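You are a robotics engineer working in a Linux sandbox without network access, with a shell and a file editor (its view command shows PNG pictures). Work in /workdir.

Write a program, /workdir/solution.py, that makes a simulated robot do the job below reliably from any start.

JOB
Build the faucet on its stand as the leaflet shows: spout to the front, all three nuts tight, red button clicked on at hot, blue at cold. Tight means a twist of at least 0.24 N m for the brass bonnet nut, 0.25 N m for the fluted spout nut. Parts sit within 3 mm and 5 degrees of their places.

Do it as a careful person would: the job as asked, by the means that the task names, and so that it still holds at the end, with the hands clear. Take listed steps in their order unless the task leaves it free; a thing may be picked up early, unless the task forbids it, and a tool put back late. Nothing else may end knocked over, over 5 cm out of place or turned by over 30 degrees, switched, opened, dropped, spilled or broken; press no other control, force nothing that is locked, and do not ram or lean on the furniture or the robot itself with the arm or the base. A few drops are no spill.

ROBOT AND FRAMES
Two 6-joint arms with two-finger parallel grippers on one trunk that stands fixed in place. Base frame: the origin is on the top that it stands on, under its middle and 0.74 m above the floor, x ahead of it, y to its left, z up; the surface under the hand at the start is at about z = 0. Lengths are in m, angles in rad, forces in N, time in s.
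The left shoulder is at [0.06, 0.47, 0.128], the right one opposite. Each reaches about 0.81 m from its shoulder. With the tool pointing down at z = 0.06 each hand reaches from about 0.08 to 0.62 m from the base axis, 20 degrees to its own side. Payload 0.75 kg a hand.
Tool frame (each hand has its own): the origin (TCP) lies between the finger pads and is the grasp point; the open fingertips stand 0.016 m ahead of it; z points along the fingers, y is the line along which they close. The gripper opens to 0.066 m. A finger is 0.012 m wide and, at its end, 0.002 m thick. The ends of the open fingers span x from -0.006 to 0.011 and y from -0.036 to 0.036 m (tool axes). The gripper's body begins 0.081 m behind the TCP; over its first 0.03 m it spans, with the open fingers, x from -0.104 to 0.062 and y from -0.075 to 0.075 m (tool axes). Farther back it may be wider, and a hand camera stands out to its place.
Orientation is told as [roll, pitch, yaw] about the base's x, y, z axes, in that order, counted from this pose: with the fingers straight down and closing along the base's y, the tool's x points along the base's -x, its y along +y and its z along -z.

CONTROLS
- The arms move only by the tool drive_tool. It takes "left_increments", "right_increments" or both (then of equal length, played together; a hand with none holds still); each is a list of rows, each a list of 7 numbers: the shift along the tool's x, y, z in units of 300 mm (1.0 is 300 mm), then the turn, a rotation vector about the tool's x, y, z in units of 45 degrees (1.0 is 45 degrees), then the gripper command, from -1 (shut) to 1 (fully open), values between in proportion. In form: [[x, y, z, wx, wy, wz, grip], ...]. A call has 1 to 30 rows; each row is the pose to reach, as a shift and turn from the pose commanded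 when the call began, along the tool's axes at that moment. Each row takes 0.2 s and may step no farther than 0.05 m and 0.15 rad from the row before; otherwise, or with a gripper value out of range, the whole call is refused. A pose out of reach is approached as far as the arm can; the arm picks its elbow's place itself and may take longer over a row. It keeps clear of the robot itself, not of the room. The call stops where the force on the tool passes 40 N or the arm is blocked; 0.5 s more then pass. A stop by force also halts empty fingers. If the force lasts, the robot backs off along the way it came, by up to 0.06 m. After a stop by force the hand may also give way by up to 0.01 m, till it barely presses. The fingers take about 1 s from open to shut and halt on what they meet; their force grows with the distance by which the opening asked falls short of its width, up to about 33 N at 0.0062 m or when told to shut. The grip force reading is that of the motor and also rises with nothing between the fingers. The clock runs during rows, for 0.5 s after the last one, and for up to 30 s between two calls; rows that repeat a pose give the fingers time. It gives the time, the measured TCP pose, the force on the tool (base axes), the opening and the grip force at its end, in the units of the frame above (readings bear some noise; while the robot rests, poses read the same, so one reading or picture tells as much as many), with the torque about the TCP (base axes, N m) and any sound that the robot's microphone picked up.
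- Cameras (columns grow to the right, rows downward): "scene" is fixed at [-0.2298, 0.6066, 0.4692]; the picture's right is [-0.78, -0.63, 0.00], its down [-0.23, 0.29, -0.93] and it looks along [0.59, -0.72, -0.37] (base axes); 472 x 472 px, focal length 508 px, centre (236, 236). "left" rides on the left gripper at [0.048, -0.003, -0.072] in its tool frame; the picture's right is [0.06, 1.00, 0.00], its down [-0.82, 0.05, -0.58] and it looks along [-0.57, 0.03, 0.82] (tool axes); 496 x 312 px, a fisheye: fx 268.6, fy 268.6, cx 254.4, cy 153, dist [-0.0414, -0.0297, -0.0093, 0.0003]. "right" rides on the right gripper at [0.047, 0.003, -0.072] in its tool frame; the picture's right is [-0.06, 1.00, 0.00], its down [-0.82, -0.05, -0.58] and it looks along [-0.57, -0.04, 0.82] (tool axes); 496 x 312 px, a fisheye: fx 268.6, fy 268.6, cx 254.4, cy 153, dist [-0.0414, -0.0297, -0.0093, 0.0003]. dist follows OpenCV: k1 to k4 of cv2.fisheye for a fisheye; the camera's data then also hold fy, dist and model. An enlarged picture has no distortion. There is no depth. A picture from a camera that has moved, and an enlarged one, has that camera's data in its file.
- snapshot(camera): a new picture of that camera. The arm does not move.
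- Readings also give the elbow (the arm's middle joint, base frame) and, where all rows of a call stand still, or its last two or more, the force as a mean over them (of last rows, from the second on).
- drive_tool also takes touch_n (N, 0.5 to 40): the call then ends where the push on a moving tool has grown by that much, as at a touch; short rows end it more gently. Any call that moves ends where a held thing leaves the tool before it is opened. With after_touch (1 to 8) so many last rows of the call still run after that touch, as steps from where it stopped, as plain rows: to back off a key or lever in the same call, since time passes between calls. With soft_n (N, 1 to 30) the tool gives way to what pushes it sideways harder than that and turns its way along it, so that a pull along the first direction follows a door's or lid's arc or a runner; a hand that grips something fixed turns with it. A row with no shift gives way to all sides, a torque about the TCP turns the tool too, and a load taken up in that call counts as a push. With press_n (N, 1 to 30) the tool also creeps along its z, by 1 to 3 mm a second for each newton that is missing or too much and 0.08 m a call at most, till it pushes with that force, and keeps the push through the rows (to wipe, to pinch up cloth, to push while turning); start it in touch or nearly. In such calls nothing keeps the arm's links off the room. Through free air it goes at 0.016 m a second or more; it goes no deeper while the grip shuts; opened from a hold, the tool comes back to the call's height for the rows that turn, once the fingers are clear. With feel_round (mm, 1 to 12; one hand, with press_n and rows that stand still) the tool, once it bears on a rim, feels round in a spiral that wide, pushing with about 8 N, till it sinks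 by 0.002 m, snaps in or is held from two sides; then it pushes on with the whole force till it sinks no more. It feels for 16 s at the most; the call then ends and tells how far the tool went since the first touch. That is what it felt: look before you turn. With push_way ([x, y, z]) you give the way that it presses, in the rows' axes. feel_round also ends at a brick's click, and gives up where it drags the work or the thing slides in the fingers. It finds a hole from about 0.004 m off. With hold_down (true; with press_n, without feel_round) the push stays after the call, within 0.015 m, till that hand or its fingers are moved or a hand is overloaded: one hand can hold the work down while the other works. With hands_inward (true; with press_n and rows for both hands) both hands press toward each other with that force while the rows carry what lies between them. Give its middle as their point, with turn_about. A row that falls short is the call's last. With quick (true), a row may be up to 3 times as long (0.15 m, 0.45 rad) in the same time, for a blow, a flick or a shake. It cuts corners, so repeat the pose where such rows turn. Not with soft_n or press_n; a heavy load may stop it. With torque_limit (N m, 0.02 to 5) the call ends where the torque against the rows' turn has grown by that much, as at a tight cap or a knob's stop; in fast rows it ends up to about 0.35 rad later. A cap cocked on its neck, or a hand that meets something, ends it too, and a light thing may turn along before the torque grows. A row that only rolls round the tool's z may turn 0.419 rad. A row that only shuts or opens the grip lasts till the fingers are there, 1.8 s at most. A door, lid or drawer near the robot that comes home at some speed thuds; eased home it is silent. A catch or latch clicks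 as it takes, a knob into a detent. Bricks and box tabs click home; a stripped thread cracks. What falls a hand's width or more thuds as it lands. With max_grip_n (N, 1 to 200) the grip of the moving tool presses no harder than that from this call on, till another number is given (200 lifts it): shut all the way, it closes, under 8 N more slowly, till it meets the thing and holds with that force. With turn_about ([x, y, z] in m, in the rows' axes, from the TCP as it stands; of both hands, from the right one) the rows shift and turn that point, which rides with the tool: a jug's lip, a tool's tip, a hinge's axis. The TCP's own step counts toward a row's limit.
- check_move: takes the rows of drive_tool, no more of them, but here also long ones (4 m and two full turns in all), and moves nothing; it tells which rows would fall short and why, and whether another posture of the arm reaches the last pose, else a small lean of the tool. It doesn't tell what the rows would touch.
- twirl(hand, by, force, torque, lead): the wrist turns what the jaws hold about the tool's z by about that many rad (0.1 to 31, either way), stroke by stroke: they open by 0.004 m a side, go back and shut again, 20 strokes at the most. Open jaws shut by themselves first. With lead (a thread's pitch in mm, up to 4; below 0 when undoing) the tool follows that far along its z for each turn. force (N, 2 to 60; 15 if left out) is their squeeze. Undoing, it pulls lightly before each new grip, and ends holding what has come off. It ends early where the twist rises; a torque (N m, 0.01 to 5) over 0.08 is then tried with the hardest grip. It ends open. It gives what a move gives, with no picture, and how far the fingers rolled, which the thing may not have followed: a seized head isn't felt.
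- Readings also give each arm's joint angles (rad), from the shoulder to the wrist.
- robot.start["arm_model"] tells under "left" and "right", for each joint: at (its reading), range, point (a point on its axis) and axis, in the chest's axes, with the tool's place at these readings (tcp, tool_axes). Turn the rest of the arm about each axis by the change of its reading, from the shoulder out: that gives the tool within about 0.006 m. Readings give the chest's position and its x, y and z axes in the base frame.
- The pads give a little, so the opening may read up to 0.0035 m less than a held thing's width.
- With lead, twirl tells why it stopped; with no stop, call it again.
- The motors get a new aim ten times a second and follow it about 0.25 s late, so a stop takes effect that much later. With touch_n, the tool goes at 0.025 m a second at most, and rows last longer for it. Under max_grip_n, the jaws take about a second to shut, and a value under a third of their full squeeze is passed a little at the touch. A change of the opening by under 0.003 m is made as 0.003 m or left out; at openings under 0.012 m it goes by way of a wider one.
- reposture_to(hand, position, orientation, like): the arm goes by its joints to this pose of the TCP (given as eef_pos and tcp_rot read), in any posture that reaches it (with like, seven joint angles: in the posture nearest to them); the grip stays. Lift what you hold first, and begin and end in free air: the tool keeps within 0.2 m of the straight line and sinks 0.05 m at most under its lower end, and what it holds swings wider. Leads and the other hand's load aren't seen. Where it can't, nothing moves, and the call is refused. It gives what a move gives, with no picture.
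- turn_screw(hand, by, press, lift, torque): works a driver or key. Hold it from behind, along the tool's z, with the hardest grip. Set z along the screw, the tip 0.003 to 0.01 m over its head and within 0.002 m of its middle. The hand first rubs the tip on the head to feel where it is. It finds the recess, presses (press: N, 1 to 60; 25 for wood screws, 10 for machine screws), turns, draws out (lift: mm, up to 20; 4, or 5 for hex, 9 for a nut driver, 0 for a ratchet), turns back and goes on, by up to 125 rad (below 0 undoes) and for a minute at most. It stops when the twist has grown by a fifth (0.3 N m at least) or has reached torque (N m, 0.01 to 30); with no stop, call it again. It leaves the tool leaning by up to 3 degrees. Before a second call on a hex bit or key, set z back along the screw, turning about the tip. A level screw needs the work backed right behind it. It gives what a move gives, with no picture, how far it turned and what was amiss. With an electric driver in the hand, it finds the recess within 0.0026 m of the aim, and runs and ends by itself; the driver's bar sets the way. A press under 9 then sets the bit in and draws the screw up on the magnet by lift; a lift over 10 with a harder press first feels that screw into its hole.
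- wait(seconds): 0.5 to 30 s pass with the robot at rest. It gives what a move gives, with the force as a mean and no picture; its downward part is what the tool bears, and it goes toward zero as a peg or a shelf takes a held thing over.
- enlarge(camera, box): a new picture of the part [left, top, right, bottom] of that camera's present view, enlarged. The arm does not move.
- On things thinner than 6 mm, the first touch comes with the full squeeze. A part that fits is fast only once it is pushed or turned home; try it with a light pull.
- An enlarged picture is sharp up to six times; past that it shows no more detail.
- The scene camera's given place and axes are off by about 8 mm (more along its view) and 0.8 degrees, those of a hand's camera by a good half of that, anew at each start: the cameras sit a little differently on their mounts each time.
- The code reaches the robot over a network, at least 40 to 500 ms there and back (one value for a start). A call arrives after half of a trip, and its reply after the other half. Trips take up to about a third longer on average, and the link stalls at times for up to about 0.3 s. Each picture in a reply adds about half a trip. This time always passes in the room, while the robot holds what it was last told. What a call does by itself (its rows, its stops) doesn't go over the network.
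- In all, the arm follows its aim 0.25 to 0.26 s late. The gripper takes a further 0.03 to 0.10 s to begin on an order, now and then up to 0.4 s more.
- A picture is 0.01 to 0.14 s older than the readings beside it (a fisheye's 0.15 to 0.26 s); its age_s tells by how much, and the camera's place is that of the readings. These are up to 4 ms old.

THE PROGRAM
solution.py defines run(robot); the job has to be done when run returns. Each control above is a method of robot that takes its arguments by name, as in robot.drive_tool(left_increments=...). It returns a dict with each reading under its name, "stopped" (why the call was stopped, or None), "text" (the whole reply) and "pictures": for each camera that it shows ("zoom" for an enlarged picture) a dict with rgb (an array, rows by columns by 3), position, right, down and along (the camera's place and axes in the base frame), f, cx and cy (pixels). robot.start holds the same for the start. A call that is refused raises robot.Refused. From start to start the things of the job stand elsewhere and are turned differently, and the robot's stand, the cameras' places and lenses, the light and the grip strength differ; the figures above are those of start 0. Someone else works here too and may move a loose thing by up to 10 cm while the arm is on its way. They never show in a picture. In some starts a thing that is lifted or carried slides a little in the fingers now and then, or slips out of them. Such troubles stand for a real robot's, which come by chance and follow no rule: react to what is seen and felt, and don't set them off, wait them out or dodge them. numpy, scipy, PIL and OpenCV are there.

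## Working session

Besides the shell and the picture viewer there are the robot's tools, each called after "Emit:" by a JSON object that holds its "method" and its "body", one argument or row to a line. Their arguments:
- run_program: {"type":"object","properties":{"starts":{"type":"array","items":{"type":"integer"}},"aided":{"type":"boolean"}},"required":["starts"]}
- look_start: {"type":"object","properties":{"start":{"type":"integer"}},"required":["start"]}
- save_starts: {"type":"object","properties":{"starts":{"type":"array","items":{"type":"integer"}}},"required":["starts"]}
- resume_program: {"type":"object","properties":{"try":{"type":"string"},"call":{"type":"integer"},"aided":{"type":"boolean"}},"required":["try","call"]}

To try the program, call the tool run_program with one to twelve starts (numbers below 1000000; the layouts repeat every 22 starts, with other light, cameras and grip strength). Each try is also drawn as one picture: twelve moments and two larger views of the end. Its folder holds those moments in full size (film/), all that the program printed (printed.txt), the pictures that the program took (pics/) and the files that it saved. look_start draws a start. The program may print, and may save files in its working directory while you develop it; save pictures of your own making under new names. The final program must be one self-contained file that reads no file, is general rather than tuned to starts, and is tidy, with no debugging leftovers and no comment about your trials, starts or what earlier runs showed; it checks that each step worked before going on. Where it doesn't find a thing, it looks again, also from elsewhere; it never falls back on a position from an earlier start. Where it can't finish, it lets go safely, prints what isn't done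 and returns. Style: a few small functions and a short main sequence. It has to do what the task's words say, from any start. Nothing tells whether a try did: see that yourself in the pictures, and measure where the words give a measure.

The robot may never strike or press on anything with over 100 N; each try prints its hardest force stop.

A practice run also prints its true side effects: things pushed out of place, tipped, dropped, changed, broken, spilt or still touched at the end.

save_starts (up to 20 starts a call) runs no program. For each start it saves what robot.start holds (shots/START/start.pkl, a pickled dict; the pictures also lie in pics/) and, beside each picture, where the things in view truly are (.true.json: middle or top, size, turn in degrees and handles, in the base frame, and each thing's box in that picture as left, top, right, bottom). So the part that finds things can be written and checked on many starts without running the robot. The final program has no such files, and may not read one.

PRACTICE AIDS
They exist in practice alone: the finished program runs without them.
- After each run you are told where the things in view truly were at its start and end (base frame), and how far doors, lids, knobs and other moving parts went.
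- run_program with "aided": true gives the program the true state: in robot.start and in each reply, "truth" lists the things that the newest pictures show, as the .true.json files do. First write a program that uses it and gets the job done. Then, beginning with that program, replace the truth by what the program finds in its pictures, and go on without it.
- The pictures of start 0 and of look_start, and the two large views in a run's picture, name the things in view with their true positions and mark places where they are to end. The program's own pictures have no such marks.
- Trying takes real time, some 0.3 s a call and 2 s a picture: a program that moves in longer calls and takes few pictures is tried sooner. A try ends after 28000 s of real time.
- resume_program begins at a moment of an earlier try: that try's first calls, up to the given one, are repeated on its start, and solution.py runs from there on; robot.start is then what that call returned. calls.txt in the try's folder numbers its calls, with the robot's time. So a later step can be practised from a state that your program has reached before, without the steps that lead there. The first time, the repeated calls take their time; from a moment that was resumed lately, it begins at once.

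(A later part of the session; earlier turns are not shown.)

Emit:
{"method": "run_program", "body": {
  "starts": [114,115,116,117,118,119,120,121,122,123,124,125],
  "aided": false
}}

```text
start 114: the program ran to its end; ended at 2639 s after 1412 calls; force stops 0; side effects: none; picture: runs/066_start114/film.png
truly, at the start (base frame, m): chrome deck plate middle [0.509, -0.08, 0.019], turned -90.0 degrees; valve cartridge middle [0.346, 0.115, 0.047], turned -90.0 degrees; fiber gasket middle [0.346, 0.172, 0.022], turned -90.0 degrees; chrome dome middle [0.416, 0.128, 0.031], turned -90.0 degrees; cross handle middle [0.419, 0.291, 0.012], turned -7.0 degrees; spout seal ring middle [0.54, -0.325, 0.022], turned -90.0 degrees; valve cartridge middle [0.346, -0.275, 0.047], turned -90.0 degrees; fiber gasket middle [0.346, -0.332, 0.022], turned -90.0 degrees; chrome dome middle [0.416, -0.288, 0.031], turned -90.0 degrees; cross handle middle [0.429, -0.378, 0.022], turned -90.0 degrees; spout seal ring middle [0.54, -0.395, 0.022], turned -90.0 degrees; swing spout middle [0.539, 0.169, 0.045], turned -180.0 degrees; spray diverter middle [0.463, -0.319, 0.03], turned -89.0 degrees; brass bonnet nut middle [0.352, 0.235, 0.023], turned -90.0 degrees; red index button middle [0.482, 0.185, 0.019], turned -90.0 degrees; brass bonnet nut middle [0.352, -0.395, 0.023], turned -90.0 degrees
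truly, at the end (base frame, m): chrome deck plate middle [0.387, -0.077, 0.049], turned -90.0 degrees; valve cartridge middle [0.388, 0.023, 0.087], turned -106.0 degrees; fiber gasket middle [0.389, 0.023, 0.079], turned -106.0 degrees; chrome dome middle [0.388, 0.022, 0.075], turned -105.0 degrees; cross handle middle [0.389, 0.023, 0.104], turned -1.0 degrees; valve cartridge middle [0.388, -0.18, 0.087], turned -76.0 degrees; fiber gasket middle [0.389, -0.18, 0.079], turned -46.0 degrees; chrome dome middle [0.387, -0.18, 0.075], turned -76.0 degrees; cross handle middle [0.388, -0.18, 0.104], turned 0.0 degrees; swing spout middle [0.312, -0.079, 0.096], turned -90.0 degrees; brass bonnet nut middle [0.388, 0.023, 0.074], turned -168.0 degrees; red index button middle [0.388, 0.023, 0.121], turned -121.0 degrees; brass bonnet nut middle [0.388, -0.18, 0.074], turned -111.0 degrees; blue index button middle [0.388, -0.18, 0.121], turned -84.0 degrees; fluted spout nut middle [0.388, -0.079, 0.12], turned -73.0 degrees; orange crew t-shirt middle [0.491, -0.561, 0.046], its own corners (two of the hem, then the upper outer ends) [[0.534, -0.463, 0.002], [0.515, -0.495, 0.002], [0.451, -0.465, 0.031], [0.465, -0.466, 0.004]], the middle of its top edge [0.47, -0.62, 0.079], 12% lying open
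the bonnet nut is not where it was; trying again
The faucet is built.

start 115: the program ran to its end; ended at 3037 s after 1723 calls; force stops 2, the hardest at 40 N; side effects: none; picture: runs/066_start115/film.png
truly, at the start (base frame, m): chrome deck plate middle [0.509, -0.08, 0.019], turned -90.0 degrees; valve cartridge middle [0.346, 0.115, 0.047], turned -90.0 degrees; fiber gasket middle [0.346, 0.172, 0.022], turned -90.0 degrees; chrome dome middle [0.406, 0.139, 0.031], turned 38.0 degrees; cross handle middle [0.429, 0.218, 0.022], turned -90.0 degrees; spout seal ring middle [0.54, -0.325, 0.022], turned -90.0 degrees; valve cartridge middle [0.346, -0.275, 0.047], turned -90.0 degrees; fiber gasket middle [0.346, -0.332, 0.022], turned -90.0 degrees; chrome dome middle [0.411, -0.298, 0.031], turned 34.0 degrees; cross handle middle [0.429, -0.378, 0.022], turned -90.0 degrees; spout seal ring middle [0.54, -0.395, 0.022], turned -90.0 degrees; swing spout middle [0.539, 0.169, 0.045], turned -180.0 degrees; spray diverter middle [0.577, -0.443, 0.018], turned 10.0 degrees; brass bonnet nut middle [0.352, 0.235, 0.023], turned -90.0 degrees; red index button middle [0.482, 0.185, 0.019], turned -90.0 degrees; brass bonnet nut middle [0.347, -0.411, 0.023], turned 60.0 degrees
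truly, at the end (base frame, m): chrome deck plate middle [0.389, -0.08, 0.049], turned -90.0 degrees; valve cartridge middle [0.389, 0.021, 0.087], turned -106.0 degrees; fiber gasket middle [0.389, 0.021, 0.079], turned -107.0 degrees; chrome dome middle [0.387, -0.181, 0.075], turned 34.0 degrees; cross handle middle [0.389, 0.02, 0.104], turned -91.0 degrees; valve cartridge middle [0.388, -0.182, 0.087], turned -75.0 degrees; fiber gasket middle [0.387, -0.182, 0.079], turned -46.0 degrees; chrome dome middle [0.389, 0.021, 0.075], turned 76.0 degrees; cross handle middle [0.388, -0.181, 0.104], turned -1.0 degrees; swing spout middle [0.312, -0.079, 0.096], turned -92.0 degrees; brass bonnet nut middle [0.388, 0.021, 0.074], turned -160.0 degrees; red index button middle [0.388, 0.021, 0.121], turned -87.0 degrees; brass bonnet nut middle [0.388, -0.182, 0.074], turned 132.0 degrees; blue index button middle [0.388, -0.182, 0.121], turned -28.0 degrees; fluted spout nut middle [0.388, -0.08, 0.12], turned -141.0 degrees; orange crew t-shirt middle [0.491, -0.561, 0.046], its own corners (two of the hem, then the upper outer ends) [[0.534, -0.463, 0.002], [0.515, -0.495, 0.002], [0.451, -0.464, 0.031], [0.465, -0.466, 0.004]], the middle of its top edge [0.47, -0.62, 0.079], 12% lying open
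the spout nut is not where it was; trying again
the right hand was stopped: stopped in row 29 (right hand): the held thing left the tool; the commanded pose is now the measured one; trying again
the dome is not where it was; trying again
the dome is not where it was; trying again
the dome is not where it was; trying again
the dome is not where it was; trying again
the dome is not where it was; trying again
The faucet is built.

start 116: the program ran to its end; ended at 2235 s after 1349 calls; force stops 0; side effects: none; picture: runs/066_start116/film.png
truly, at the start (base frame, m): chrome deck plate middle [0.409, -0.08, 0.019], turned -90.0 degrees; valve cartridge middle [0.246, 0.115, 0.047], turned -90.0 degrees; fiber gasket middle [0.246, 0.172, 0.022], turned -90.0 degrees; chrome dome middle [0.316, 0.128, 0.031], turned -90.0 degrees; cross handle middle [0.329, 0.218, 0.022], turned -90.0 degrees; spout seal ring middle [0.44, -0.325, 0.022], turned -90.0 degrees; valve cartridge middle [0.246, -0.275, 0.047], turned -90.0 degrees; fiber gasket middle [0.246, -0.332, 0.022], turned -90.0 degrees; chrome dome middle [0.316, -0.288, 0.031], turned -90.0 degrees; cross handle middle [0.347, -0.41, 0.022], turned -90.0 degrees; spout seal ring middle [0.44, -0.395, 0.022], turned -90.0 degrees; swing spout middle [0.439, 0.169, 0.045], turned -180.0 degrees; spray diverter middle [0.384, -0.33, 0.03], turned -90.0 degrees; brass bonnet nut middle [0.252, 0.235, 0.023], turned -90.0 degrees; red index button middle [0.391, 0.202, 0.019], turned 41.0 degrees; brass bonnet nut middle [0.252, -0.395, 0.023], turned -90.0 degrees
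truly, at the end (base frame, m): chrome deck plate middle [0.288, -0.08, 0.049], turned -90.0 degrees; valve cartridge middle [0.289, 0.022, 0.087], turned -91.0 degrees; fiber gasket middle [0.288, 0.022, 0.079], turned -89.0 degrees; chrome dome middle [0.289, 0.021, 0.075], turned -150.0 degrees; cross handle middle [0.288, 0.022, 0.104], turned -89.0 degrees; spout seal ring middle [0.289, -0.08, 0.058], turned -65.0 degrees; valve cartridge middle [0.288, -0.181, 0.087], turned -91.0 degrees; chrome dome middle [0.288, -0.181, 0.075], turned 0.0 degrees; cross handle middle [0.287, -0.182, 0.104], turned 0.0 degrees; spout seal ring middle [0.289, -0.08, 0.104], turned -43.0 degrees; swing spout middle [0.212, -0.081, 0.096], turned -90.0 degrees; spray diverter middle [0.288, -0.079, 0.11], turned -57.0 degrees; brass bonnet nut middle [0.289, 0.022, 0.074], turned -169.0 degrees; red index button middle [0.289, 0.022, 0.121], turned -3.0 degrees; blue index button middle [0.288, -0.181, 0.121], turned 149.0 degrees; fluted spout nut middle [0.288, -0.08, 0.12], turned -53.0 degrees
The faucet is built.

start 117: the program ran to its end; ended at 2554 s after 1361 calls; force stops 1, the hardest at 40 N; side effects: none; picture: runs/066_start117/film.png
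truly, at the start (base frame, m): chrome deck plate middle [0.509, -0.08, 0.019], turned -90.0 degrees; valve cartridge middle [0.484, 0.09, 0.047], turned -52.0 degrees; fiber gasket middle [0.346, 0.172, 0.022], turned -90.0 degrees; chrome dome middle [0.416, 0.128, 0.031], turned -90.0 degrees; cross handle middle [0.428, 0.307, 0.01], turned 134.0 degrees; spout seal ring middle [0.54, -0.325, 0.022], turned -90.0 degrees; valve cartridge middle [0.373, -0.277, 0.047], turned -64.0 degrees; fiber gasket middle [0.346, -0.332, 0.022], turned -90.0 degrees; chrome dome middle [0.434, -0.295, 0.031], turned -87.0 degrees; cross handle middle [0.455, -0.395, 0.022], turned 127.0 degrees; spout seal ring middle [0.54, -0.395, 0.022], turned -90.0 degrees; swing spout middle [0.539, 0.169, 0.045], turned -180.0 degrees; spray diverter middle [0.582, -0.397, 0.018], turned 16.0 degrees; brass bonnet nut middle [0.371, 0.221, 0.023], turned -134.0 degrees; red index button middle [0.482, 0.185, 0.019], turned -90.0 degrees; brass bonnet nut middle [0.352, -0.395, 0.023], turned -90.0 degrees
truly, at the end (base frame, m): chrome deck plate middle [0.39, -0.079, 0.049], turned -90.0 degrees; valve cartridge middle [0.389, 0.022, 0.087], turned -72.0 degrees; fiber gasket middle [0.39, 0.022, 0.079], turned -82.0 degrees; chrome dome middle [0.389, 0.021, 0.075], turned -149.0 degrees; cross handle middle [0.389, 0.022, 0.104], turned 90.0 degrees; spout seal ring middle [0.389, -0.081, 0.058], turned -57.0 degrees; valve cartridge middle [0.389, -0.181, 0.087], turned -50.0 degrees; fiber gasket middle [0.389, -0.181, 0.079], turned -46.0 degrees; chrome dome middle [0.389, -0.181, 0.075], turned -42.0 degrees; cross handle middle [0.389, -0.181, 0.104], turned 180.0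 degrees; spout seal ring middle [0.39, -0.081, 0.104], turned -90.0 degrees; swing spout middle [0.313, -0.081, 0.096], turned -90.0 degrees; brass bonnet nut middle [0.389, 0.022, 0.074], turned 148.0 degrees; red index button middle [0.389, 0.022, 0.121], turned -74.0 degrees; brass bonnet nut middle [0.389, -0.182, 0.074], turned -47.0 degrees; blue index button middle [0.389, -0.182, 0.121], turned 29.0 degrees
the seal ring is not in the fingers; trying again
The faucet is built.

start 118: the program ran to its end; ended at 2097 s after 1270 calls; force stops 2, the hardest at 43 N; side effects: none; picture: runs/066_start118/film.png
truly, at the start (base frame, m): chrome deck plate middle [0.409, -0.08, 0.019], turned -90.0 degrees; valve cartridge middle [0.246, 0.115, 0.047], turned -90.0 degrees; fiber gasket middle [0.246, 0.172, 0.022], turned -90.0 degrees; chrome dome middle [0.316, 0.128, 0.031], turned -90.0 degrees; cross handle middle [0.329, 0.218, 0.022], turned -90.0 degrees; spout seal ring middle [0.44, -0.325, 0.022], turned -90.0 degrees; valve cartridge middle [0.246, -0.275, 0.047], turned -90.0 degrees; fiber gasket middle [0.246, -0.332, 0.022], turned -90.0 degrees; chrome dome middle [0.316, -0.288, 0.031], turned -90.0 degrees; cross handle middle [0.36, -0.419, 0.022], turned 83.0 degrees; spout seal ring middle [0.44, -0.395, 0.022], turned -90.0 degrees; swing spout middle [0.439, 0.169, 0.045], turned -180.0 degrees; spray diverter middle [0.332, -0.344, 0.03], turned -135.0 degrees; brass bonnet nut middle [0.252, 0.235, 0.023], turned -90.0 degrees; red index button middle [0.382, 0.185, 0.019], turned -90.0 degrees; brass bonnet nut middle [0.252, -0.395, 0.023], turned -90.0 degrees
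truly, at the end (base frame, m): chrome deck plate middle [0.288, -0.08, 0.049], turned -90.0 degrees; valve cartridge middle [0.289, 0.021, 0.087], turned -91.0 degrees; fiber gasket middle [0.289, 0.021, 0.079], turned -84.0 degrees; chrome dome middle [0.289, 0.02, 0.075], turned -150.0 degrees; cross handle middle [0.289, 0.021, 0.104], turned 180.0 degrees; spout seal ring middle [0.289, -0.08, 0.058], turned -33.0 degrees; valve cartridge middle [0.288, -0.182, 0.087], turned -91.0 degrees; fiber gasket middle [0.287, -0.182, 0.079], turned -46.0 degrees; chrome dome middle [0.288, -0.181, 0.075], turned -149.0 degrees; cross handle middle [0.288, -0.181, 0.104], turned 90.0 degrees; spout seal ring middle [0.289, -0.081, 0.104], turned -73.0 degrees; swing spout middle [0.212, -0.081, 0.096], turned -90.0 degrees; spray diverter middle [0.288, -0.08, 0.11], turned -106.0 degrees; brass bonnet nut middle [0.289, 0.022, 0.074], turned -171.0 degrees; red index button middle [0.289, 0.022, 0.121], turned -89.0 degrees; brass bonnet nut middle [0.288, -0.182, 0.074], turned -47.0 degrees
the seal ring is not in the fingers; trying again
The faucet is built.

start 119: the program ran to its end; ended at 2270 s after 1240 calls; force stops 2, the hardest at 40 N; side effects: none; picture: runs/066_start119/film.png
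truly, at the start (base frame, m): chrome deck plate middle [0.509, -0.08, 0.019], turned -90.0 degrees; valve cartridge middle [0.346, 0.115, 0.047], turned -90.0 degrees; fiber gasket middle [0.346, 0.172, 0.022], turned -90.0 degrees; chrome dome middle [0.416, 0.128, 0.031], turned -90.0 degrees; cross handle middle [0.429, 0.218, 0.022], turned -90.0 degrees; spout seal ring middle [0.54, -0.325, 0.022], turned -90.0 degrees; valve cartridge middle [0.346, -0.275, 0.047], turned -90.0 degrees; fiber gasket middle [0.346, -0.332, 0.022], turned -90.0 degrees; chrome dome middle [0.416, -0.288, 0.031], turned -90.0 degrees; cross handle middle [0.444, -0.387, 0.022], turned -170.0 degrees; spout seal ring middle [0.54, -0.395, 0.022], turned -90.0 degrees; swing spout middle [0.539, 0.169, 0.045], turned -180.0 degrees; spray diverter middle [0.484, -0.33, 0.03], turned -90.0 degrees; brass bonnet nut middle [0.352, 0.235, 0.023], turned -90.0 degrees; red index button middle [0.482, 0.185, 0.019], turned -90.0 degrees; brass bonnet nut middle [0.352, -0.395, 0.023], turned -90.0 degrees
truly, at the end (base frame, m): chrome deck plate middle [0.387, -0.08, 0.049], turned -90.0 degrees; valve cartridge middle [0.387, 0.022, 0.087], turned -105.0 degrees; fiber gasket middle [0.388, 0.022, 0.079], turned -106.0 degrees; chrome dome middle [0.388, 0.022, 0.075], turned -151.0 degrees; cross handle middle [0.388, 0.022, 0.104], turned 178.0 degrees; spout seal ring middle [0.388, -0.08, 0.058], turned -51.0 degrees; valve cartridge middle [0.388, -0.181, 0.087], turned -76.0 degrees; fiber gasket middle [0.387, -0.181, 0.079], turned -46.0 degrees; chrome dome middle [0.388, -0.181, 0.075], turned 0.0 degrees; cross handle middle [0.387, -0.181, 0.104], turned -90.0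 degrees; spout seal ring middle [0.388, -0.08, 0.104], turned -56.0 degrees; swing spout middle [0.311, -0.08, 0.096], turned -91.0 degrees; spray diverter middle [0.387, -0.079, 0.11], turned -72.0 degrees; brass bonnet nut middle [0.388, 0.022, 0.074], turned -167.0 degrees; red index button middle [0.388, 0.022, 0.121], turned -121.0 degrees; brass bonnet nut middle [0.387, -0.181, 0.074], turned -47.0 degrees
The faucet is built.

start 120: the program ran to its end; ended at 2538 s after 1274 calls; force stops 1, the hardest at 40 N; side effects: none; picture: runs/066_start120/film.png
truly, at the start (base frame, m): chrome deck plate middle [0.409, -0.08, 0.019], turned -90.0 degrees; valve cartridge middle [0.246, 0.115, 0.047], turned -90.0 degrees; fiber gasket middle [0.246, 0.172, 0.022], turned -90.0 degrees; chrome dome middle [0.316, 0.128, 0.031], turned -90.0 degrees; cross handle middle [0.186, 0.198, 0.012], turned 100.0 degrees; spout seal ring middle [0.44, -0.325, 0.022], turned -90.0 degrees; valve cartridge middle [0.246, -0.275, 0.047], turned -90.0 degrees; fiber gasket middle [0.246, -0.332, 0.022], turned -90.0 degrees; chrome dome middle [0.316, -0.288, 0.031], turned -90.0 degrees; cross handle middle [0.358, -0.392, 0.022], turned -67.0 degrees; spout seal ring middle [0.44, -0.395, 0.022], turned -90.0 degrees; swing spout middle [0.439, 0.169, 0.045], turned -180.0 degrees; spray diverter middle [0.483, -0.423, 0.018], turned -177.0 degrees; brass bonnet nut middle [0.252, 0.235, 0.023], turned -90.0 degrees; red index button middle [0.382, 0.185, 0.019], turned -90.0 degrees; brass bonnet nut middle [0.252, -0.395, 0.023], turned -90.0 degrees
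truly, at the end (base frame, m): chrome deck plate middle [0.289, -0.08, 0.049], turned -90.0 degrees; valve cartridge middle [0.289, 0.022, 0.087], turned -91.0 degrees; fiber gasket middle [0.289, 0.021, 0.079], turned -86.0 degrees; chrome dome middle [0.289, 0.021, 0.075], turned -150.0 degrees; cross handle middle [0.289, 0.022, 0.104], turned 90.0 degrees; spout seal ring middle [0.289, -0.081, 0.058], turned -35.0 degrees; valve cartridge middle [0.289, -0.182, 0.087], turned -90.0 degrees; fiber gasket middle [0.289, -0.181, 0.079], turned -46.0 degrees; chrome dome middle [0.289, -0.183, 0.075], turned -75.0 degrees; cross handle middle [0.289, -0.182, 0.104], turned 0.0 degrees; spout seal ring middle [0.289, -0.081, 0.104], turned -71.0 degrees; swing spout middle [0.213, -0.081, 0.096], turned -91.0 degrees; spray diverter middle [0.288, -0.081, 0.11], turned -90.0 degrees; brass bonnet nut middle [0.289, 0.021, 0.074], turned -168.0 degrees; red index button middle [0.289, 0.021, 0.121], turned -90.0 degrees; brass bonnet nut middle [0.288, -0.182, 0.074], turned -47.0 degrees
The faucet is built.

start 121: the program ran to its end; ended at 2106 s after 1270 calls; force stops 0; side effects: none; picture: runs/066_start121/film.png
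truly, at the start (base frame, m): chrome deck plate middle [0.509, -0.08, 0.019], turned -90.0 degrees; valve cartridge middle [0.346, 0.115, 0.047], turned -90.0 degrees; fiber gasket middle [0.346, 0.172, 0.022], turned -90.0 degrees; chrome dome middle [0.416, 0.128, 0.031], turned -90.0 degrees; cross handle middle [0.421, 0.285, 0.012], turned 178.0 degrees; spout seal ring middle [0.54, -0.325, 0.022], turned -90.0 degrees; valve cartridge middle [0.346, -0.275, 0.047], turned -90.0 degrees; fiber gasket middle [0.346, -0.332, 0.022], turned -90.0 degrees; chrome dome middle [0.416, -0.288, 0.031], turned -90.0 degrees; cross handle middle [0.468, -0.409, 0.022], turned 107.0 degrees; spout seal ring middle [0.54, -0.395, 0.022], turned -90.0 degrees; swing spout middle [0.539, 0.169, 0.045], turned -180.0 degrees; spray diverter middle [0.428, -0.343, 0.03], turned -82.0 degrees; brass bonnet nut middle [0.352, 0.235, 0.023], turned -90.0 degrees; red index button middle [0.482, 0.185, 0.019], turned -90.0 degrees; brass bonnet nut middle [0.352, -0.395, 0.023], turned -90.0 degrees
truly, at the end (base frame, m): chrome deck plate middle [0.389, -0.079, 0.049], turned -90.0 degrees; valve cartridge middle [0.389, 0.021, 0.087], turned -106.0 degrees; fiber gasket middle [0.389, 0.021, 0.079], turned -107.0 degrees; chrome dome middle [0.389, 0.02, 0.075], turned -105.0 degrees; cross handle middle [0.388, 0.021, 0.104], turned 180.0 degrees; valve cartridge middle [0.388, -0.182, 0.087], turned -76.0 degrees; fiber gasket middle [0.389, -0.181, 0.079], turned -46.0 degrees; chrome dome middle [0.389, -0.182, 0.075], turned -15.0 degrees; cross handle middle [0.388, -0.182, 0.104], turned -180.0 degrees; swing spout middle [0.312, -0.083, 0.096], turned -89.0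 degrees; spray diverter middle [0.389, -0.081, 0.11], turned -58.0 degrees; brass bonnet nut middle [0.388, 0.021, 0.074], turned -168.0 degrees; red index button middle [0.388, 0.021, 0.121], turned -120.0 degrees; brass bonnet nut middle [0.388, -0.182, 0.074], turned -47.0 degrees; blue index button middle [0.388, -0.182, 0.121], turned -119.0 degrees; fluted spout nut middle [0.388, -0.081, 0.12], turned -80.0 degrees
a place is out of reach; trying again
The faucet is built.

start 122: the program ran to its end; ended at 2277 s after 1333 calls; force stops 1, the hardest at 40 N; side effects: none; picture: runs/066_start122/film.png
truly, at the start (base frame, m): chrome deck plate middle [0.409, -0.08, 0.019], turned -90.0 degrees; valve cartridge middle [0.246, 0.115, 0.047], turned -90.0 degrees; fiber gasket middle [0.246, 0.172, 0.022], turned -90.0 degrees; chrome dome middle [0.316, 0.128, 0.031], turned -90.0 degrees; cross handle middle [0.329, 0.218, 0.022], turned -90.0 degrees; spout seal ring middle [0.44, -0.325, 0.022], turned -90.0 degrees; valve cartridge middle [0.246, -0.275, 0.047], turned -90.0 degrees; fiber gasket middle [0.246, -0.332, 0.022], turned -90.0 degrees; chrome dome middle [0.316, -0.288, 0.031], turned -90.0 degrees; cross handle middle [0.362, -0.401, 0.022], turned -113.0 degrees; spout seal ring middle [0.44, -0.395, 0.022], turned -90.0 degrees; swing spout middle [0.439, 0.169, 0.045], turned -180.0 degrees; spray diverter middle [0.472, -0.443, 0.018], turned 170.0 degrees; brass bonnet nut middle [0.252, 0.235, 0.023], turned -90.0 degrees; red index button middle [0.382, 0.185, 0.019], turned -90.0 degrees; brass bonnet nut middle [0.252, -0.395, 0.023], turned -90.0 degrees
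truly, at the end (base frame, m): chrome deck plate middle [0.29, -0.079, 0.049], turned -90.0 degrees; valve cartridge middle [0.289, 0.023, 0.087], turned -90.0 degrees; fiber gasket middle [0.289, 0.022, 0.079], turned -85.0 degrees; chrome dome middle [0.289, 0.022, 0.075], turned -105.0 degrees; cross handle middle [0.29, 0.022, 0.104], turned -180.0 degrees; spout seal ring middle [0.289, -0.079, 0.058], turned -36.0 degrees; valve cartridge middle [0.289, -0.18, 0.087], turned -91.0 degrees; fiber gasket middle [0.289, -0.18, 0.079], turned -47.0 degrees; chrome dome middle [0.289, -0.18, 0.075], turned 15.0 degrees; cross handle middle [0.289, -0.18, 0.104], turned -90.0 degrees; spout seal ring middle [0.29, -0.08, 0.104], turned -47.0 degrees; swing spout middle [0.213, -0.079, 0.096], turned -91.0 degrees; spray diverter middle [0.289, -0.079, 0.11], turned 165.0 degrees; brass bonnet nut middle [0.289, 0.022, 0.074], turned -153.0 degrees; red index button middle [0.289, 0.022, 0.121], turned -121.0 degrees; brass bonnet nut middle [0.289, -0.181, 0.074], turned -47.0 degrees
The faucet is built.

start 123: the program ran to its end; ended at 2906 s after 1478 calls; force stops 0; side effects: none; picture: runs/066_start123/film.png
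truly, at the start (base frame, m): chrome deck plate middle [0.409, -0.08, 0.019], turned -90.0 degrees; valve cartridge middle [0.246, 0.115, 0.047], turned -90.0 degrees; fiber gasket middle [0.246, 0.172, 0.022], turned -90.0 degrees; chrome dome middle [0.316, 0.128, 0.031], turned -90.0 degrees; cross handle middle [0.189, 0.169, 0.012], turned 94.0 degrees; spout seal ring middle [0.44, -0.325, 0.022], turned -90.0 degrees; valve cartridge middle [0.246, -0.275, 0.047], turned -90.0 degrees; fiber gasket middle [0.246, -0.332, 0.022], turned -90.0 degrees; chrome dome middle [0.316, -0.288, 0.031], turned -90.0 degrees; cross handle middle [0.329, -0.378, 0.022], turned -90.0 degrees; spout seal ring middle [0.44, -0.395, 0.022], turned -90.0 degrees; swing spout middle [0.439, 0.169, 0.045], turned -180.0 degrees; spray diverter middle [0.423, -0.356, 0.018], turned -124.0 degrees; brass bonnet nut middle [0.234, 0.242, 0.023], turned 38.0 degrees; red index button middle [0.382, 0.185, 0.019], turned -90.0 degrees; brass bonnet nut middle [0.252, -0.395, 0.023], turned -90.0 degrees
truly, at the end (base frame, m): chrome deck plate middle [0.288, -0.078, 0.049], turned -90.0 degrees; valve cartridge middle [0.29, 0.022, 0.087], turned -91.0 degrees; fiber gasket middle [0.289, 0.021, 0.079], turned -127.0 degrees; chrome dome middle [0.289, 0.023, 0.075], turned -150.0 degrees; cross handle middle [0.29, 0.023, 0.104], turned -1.0 degrees; spout seal ring middle [0.289, -0.08, 0.058], turned -157.0 degrees; valve cartridge middle [0.288, -0.181, 0.087], turned -91.0 degrees; fiber gasket middle [0.288, -0.181, 0.079], turned -58.0 degrees; chrome dome middle [0.289, -0.182, 0.075], turned 15.0 degrees; cross handle middle [0.288, -0.181, 0.104], turned 0.0 degrees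; spout seal ring middle [0.289, -0.08, 0.104], turned -44.0 degrees; swing spout middle [0.213, -0.08, 0.096], turned -90.0 degrees; spray diverter middle [0.289, -0.079, 0.11], turned 180.0 degrees; brass bonnet nut middle [0.289, 0.022, 0.074], turned -35.0 degrees; red index button middle [0.289, 0.022, 0.121], turned -105.0 degrees; brass bonnet nut middle [0.288, -0.181, 0.074], turned -47.0 degrees
something keeps the fingers from the seal ring; trying again
something keeps the fingers from the seal ring; trying again
the handle cannot be reached; trying again
The faucet is built.

start 124: the program ran to its end; ended at 2415 s after 1400 calls; force stops 3, the hardest at 41 N; side effects: none; picture: runs/066_start124/film.png
truly, at the start (base frame, m): chrome deck plate middle [0.509, -0.08, 0.019], turned -90.0 degrees; valve cartridge middle [0.346, 0.115, 0.047], turned -90.0 degrees; fiber gasket middle [0.346, 0.172, 0.022], turned -90.0 degrees; chrome dome middle [0.416, 0.128, 0.031], turned -90.0 degrees; cross handle middle [0.417, 0.306, 0.01], turned 106.0 degrees; spout seal ring middle [0.54, -0.325, 0.022], turned -90.0 degrees; valve cartridge middle [0.346, -0.275, 0.047], turned -90.0 degrees; fiber gasket middle [0.346, -0.332, 0.022], turned -90.0 degrees; chrome dome middle [0.416, -0.288, 0.031], turned -90.0 degrees; cross handle middle [0.429, -0.378, 0.022], turned -90.0 degrees; spout seal ring middle [0.54, -0.395, 0.022], turned -90.0 degrees; swing spout middle [0.539, 0.169, 0.045], turned -180.0 degrees; spray diverter middle [0.473, -0.445, 0.018], turned 13.0 degrees; brass bonnet nut middle [0.352, 0.235, 0.023], turned -90.0 degrees; red index button middle [0.482, 0.185, 0.019], turned -90.0 degrees;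 brass bonnet nut middle [0.352, -0.395, 0.023], turned -90.0 degrees
truly, at the end (base frame, m): chrome deck plate middle [0.389, -0.079, 0.049], turned -90.0 degrees; valve cartridge middle [0.388, 0.021, 0.087], turned -105.0 degrees; fiber gasket middle [0.388, 0.022, 0.079], turned -107.0 degrees; chrome dome middle [0.389, 0.021, 0.075], turned -90.0 degrees; cross handle middle [0.388, 0.021, 0.104], turned 89.0 degrees; spout seal ring middle [0.388, -0.08, 0.058], turned -39.0 degrees; valve cartridge middle [0.387, -0.182, 0.087], turned -77.0 degrees; fiber gasket middle [0.388, -0.181, 0.079], turned -71.0 degrees; chrome dome middle [0.388, -0.181, 0.075], turned -75.0 degrees; cross handle middle [0.387, -0.181, 0.104], turned 0.0 degrees; spout seal ring middle [0.389, -0.081, 0.104], turned -60.0 degrees; swing spout middle [0.312, -0.081, 0.096], turned -90.0 degrees; spray diverter middle [0.388, -0.081, 0.11], turned 58.0 degrees; brass bonnet nut middle [0.388, 0.021, 0.074], turned -168.0 degrees; red index button middle [0.388, 0.021, 0.121], turned -121.0 degrees; brass bonnet nut middle [0.387, -0.182, 0.074], turned -50.0 degrees
the seal ring is not in the fingers; trying again
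The faucet is built.

start 125: the program ran to its end; ended at 2470 s after 1414 calls; force stops 0; side effects: none; picture: runs/066_start125/film.png
truly, at the start (base frame, m): chrome deck plate middle [0.409, -0.08, 0.019], turned -90.0 degrees; valve cartridge middle [0.246, 0.115, 0.047], turned -90.0 degrees; fiber gasket middle [0.246, 0.172, 0.022], turned -90.0 degrees; chrome dome middle [0.316, 0.128, 0.031], turned -90.0 degrees; cross handle middle [0.188, 0.171, 0.012], turned 1.0 degrees; spout seal ring middle [0.44, -0.325, 0.022], turned -90.0 degrees; valve cartridge middle [0.246, -0.275, 0.047], turned -90.0 degrees; fiber gasket middle [0.246, -0.332, 0.022], turned -90.0 degrees; chrome dome middle [0.328, -0.275, 0.031], turned -72.0 degrees; cross handle middle [0.329, -0.378, 0.022], turned -90.0 degrees; spout seal ring middle [0.44, -0.395, 0.022], turned -90.0 degrees; swing spout middle [0.439, 0.169, 0.045], turned -180.0 degrees; spray diverter middle [0.483, -0.42, 0.018], turned -102.0 degrees; brass bonnet nut middle [0.252, 0.235, 0.023], turned -90.0 degrees; red index button middle [0.367, 0.17, 0.019], turned -162.0 degrees; brass bonnet nut middle [0.235, -0.391, 0.023], turned 30.0 degrees
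truly, at the end (base frame, m): chrome deck plate middle [0.288, -0.08, 0.049], turned 90.0 degrees; valve cartridge middle [0.289, 0.022, 0.087], turned -91.0 degrees; fiber gasket middle [0.289, 0.022, 0.079], turned -127.0 degrees; chrome dome middle [0.29, 0.021, 0.075], turned -150.0 degrees; cross handle middle [0.289, 0.023, 0.104], turned 0.0 degrees; spout seal ring middle [0.289, -0.079, 0.058], turned -35.0 degrees; valve cartridge middle [0.288, -0.18, 0.087], turned -91.0 degrees; fiber gasket middle [0.288, -0.18, 0.079], turned -46.0 degrees; chrome dome middle [0.289, -0.179, 0.075], turned -119.0 degrees; cross handle middle [0.288, -0.18, 0.104], turned -1.0 degrees; spout seal ring middle [0.289, -0.079, 0.104], turned -44.0 degrees; swing spout middle [0.212, -0.079, 0.096], turned -90.0 degrees; spray diverter middle [0.289, -0.078, 0.11], turned -15.0 degrees; brass bonnet nut middle [0.289, 0.023, 0.074], turned -154.0 degrees; red index button middle [0.289, 0.023, 0.121], turned -162.0 degrees; brass bonnet nut middle [0.288, -0.181, 0.074], turned 130.0 degrees
the right hand was stopped: stopped in row 13 (right hand): the held thing left the tool; the commanded pose is now the measured one; trying again
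The faucet is built.
```

```bash
cd /workdir && for d in runs/066_start1*; do echo "== $d"; awk '/^== STEP/{s=$3} /TROUBLE|CRASH|force on the tool|LOCATE|LEVELLING|out of reach/{print s,substr($0,1,170)}' $d/dev.log; done
```

```text
== runs/066_start114
5   TROUBLE the bonnet nut is not where it was
== runs/066_start115
2    #207 drive_tool: stopped in row 2 (left hand): the force on the tool passed its limit at 40 N (the readings are from after the stop); the commanded pose is now the mea
11   TROUBLE the spout nut is not where it was
12   TROUBLE the right hand was stopped: stopped in row 29 (right hand): the held thing left the tool; the commanded pose is now the measured one
13   TROUBLE the dome is not where it was
13   TROUBLE the dome is not where it was
13   TROUBLE the dome is not where it was
13   TROUBLE the dome is not where it was
13   TROUBLE the dome is not where it was
16    #1648 drive_tool: heard: snap | stopped in row 2 (left hand): the force on the tool passed its limit at 40 N (the readings are from after the stop); the commanded pose
== runs/066_start116
== runs/066_start117
2    #220 drive_tool: stopped in row 2 (left hand): the force on the tool passed its limit at 40 N (the readings are from after the stop); the commanded pose is now the mea
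10   TROUBLE the seal ring is not in the fingers
== runs/066_start118
2    #213 drive_tool: stopped in row 2 (left hand): the force on the tool passed its limit at 40 N (the readings are from after the stop); the commanded pose is now the mea
8   TROUBLE the seal ring is not in the fingers
8    #688 drive_tool: stopped in row 2 (right hand): the force on the tool passed its limit at 43 N (the readings are from after the stop); the commanded pose is now the me
== runs/066_start119
1    #168 drive_tool: stopped in row 2 (right hand): the force on the tool passed its limit at 40 N (the readings are from after the stop); the commanded pose is now the me
3    #284 drive_tool: stopped in row 2 (left hand): the force on the tool passed its limit at 40 N (the readings are from after the stop); the commanded pose is now the mea
== runs/066_start120
2    #225 drive_tool: stopped in row 2 (left hand): the force on the tool passed its limit at 40 N (the readings are from after the stop); the commanded pose is now the mea
== runs/066_start121
10   TROUBLE a place is out of reach
== runs/066_start122
   LOCATE FAILED 0.10 k001_locate
3    #290 drive_tool: stopped in row 2 (left hand): the force on the tool passed its limit at 40 N (the readings are from after the stop); the commanded pose is now the mea
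== runs/066_start123
8   TROUBLE something keeps the fingers from the seal ring
8   TROUBLE something keeps the fingers from the seal ring
14   TROUBLE the handle cannot be reached
== runs/066_start124
1    #200 drive_tool: stopped in row 2 (right hand): the force on the tool passed its limit at 41 N (the readings are from after the stop); the commanded pose is now the me
2    #255 drive_tool: stopped in row 2 (left hand): the force on the tool passed its limit at 40 N (the readings are from after the stop); the commanded pose is now the mea
3    #326 drive_tool: stopped in row 2 (left hand): the force on the tool passed its limit at 40 N (the readings are from after the stop); the commanded pose is now the mea
8   TROUBLE the seal ring is not in the fingers
== runs/066_start125
0   TROUBLE the right hand was stopped: stopped in row 13 (right hand): the held thing left the tool; the commanded pose is now the measured one
```

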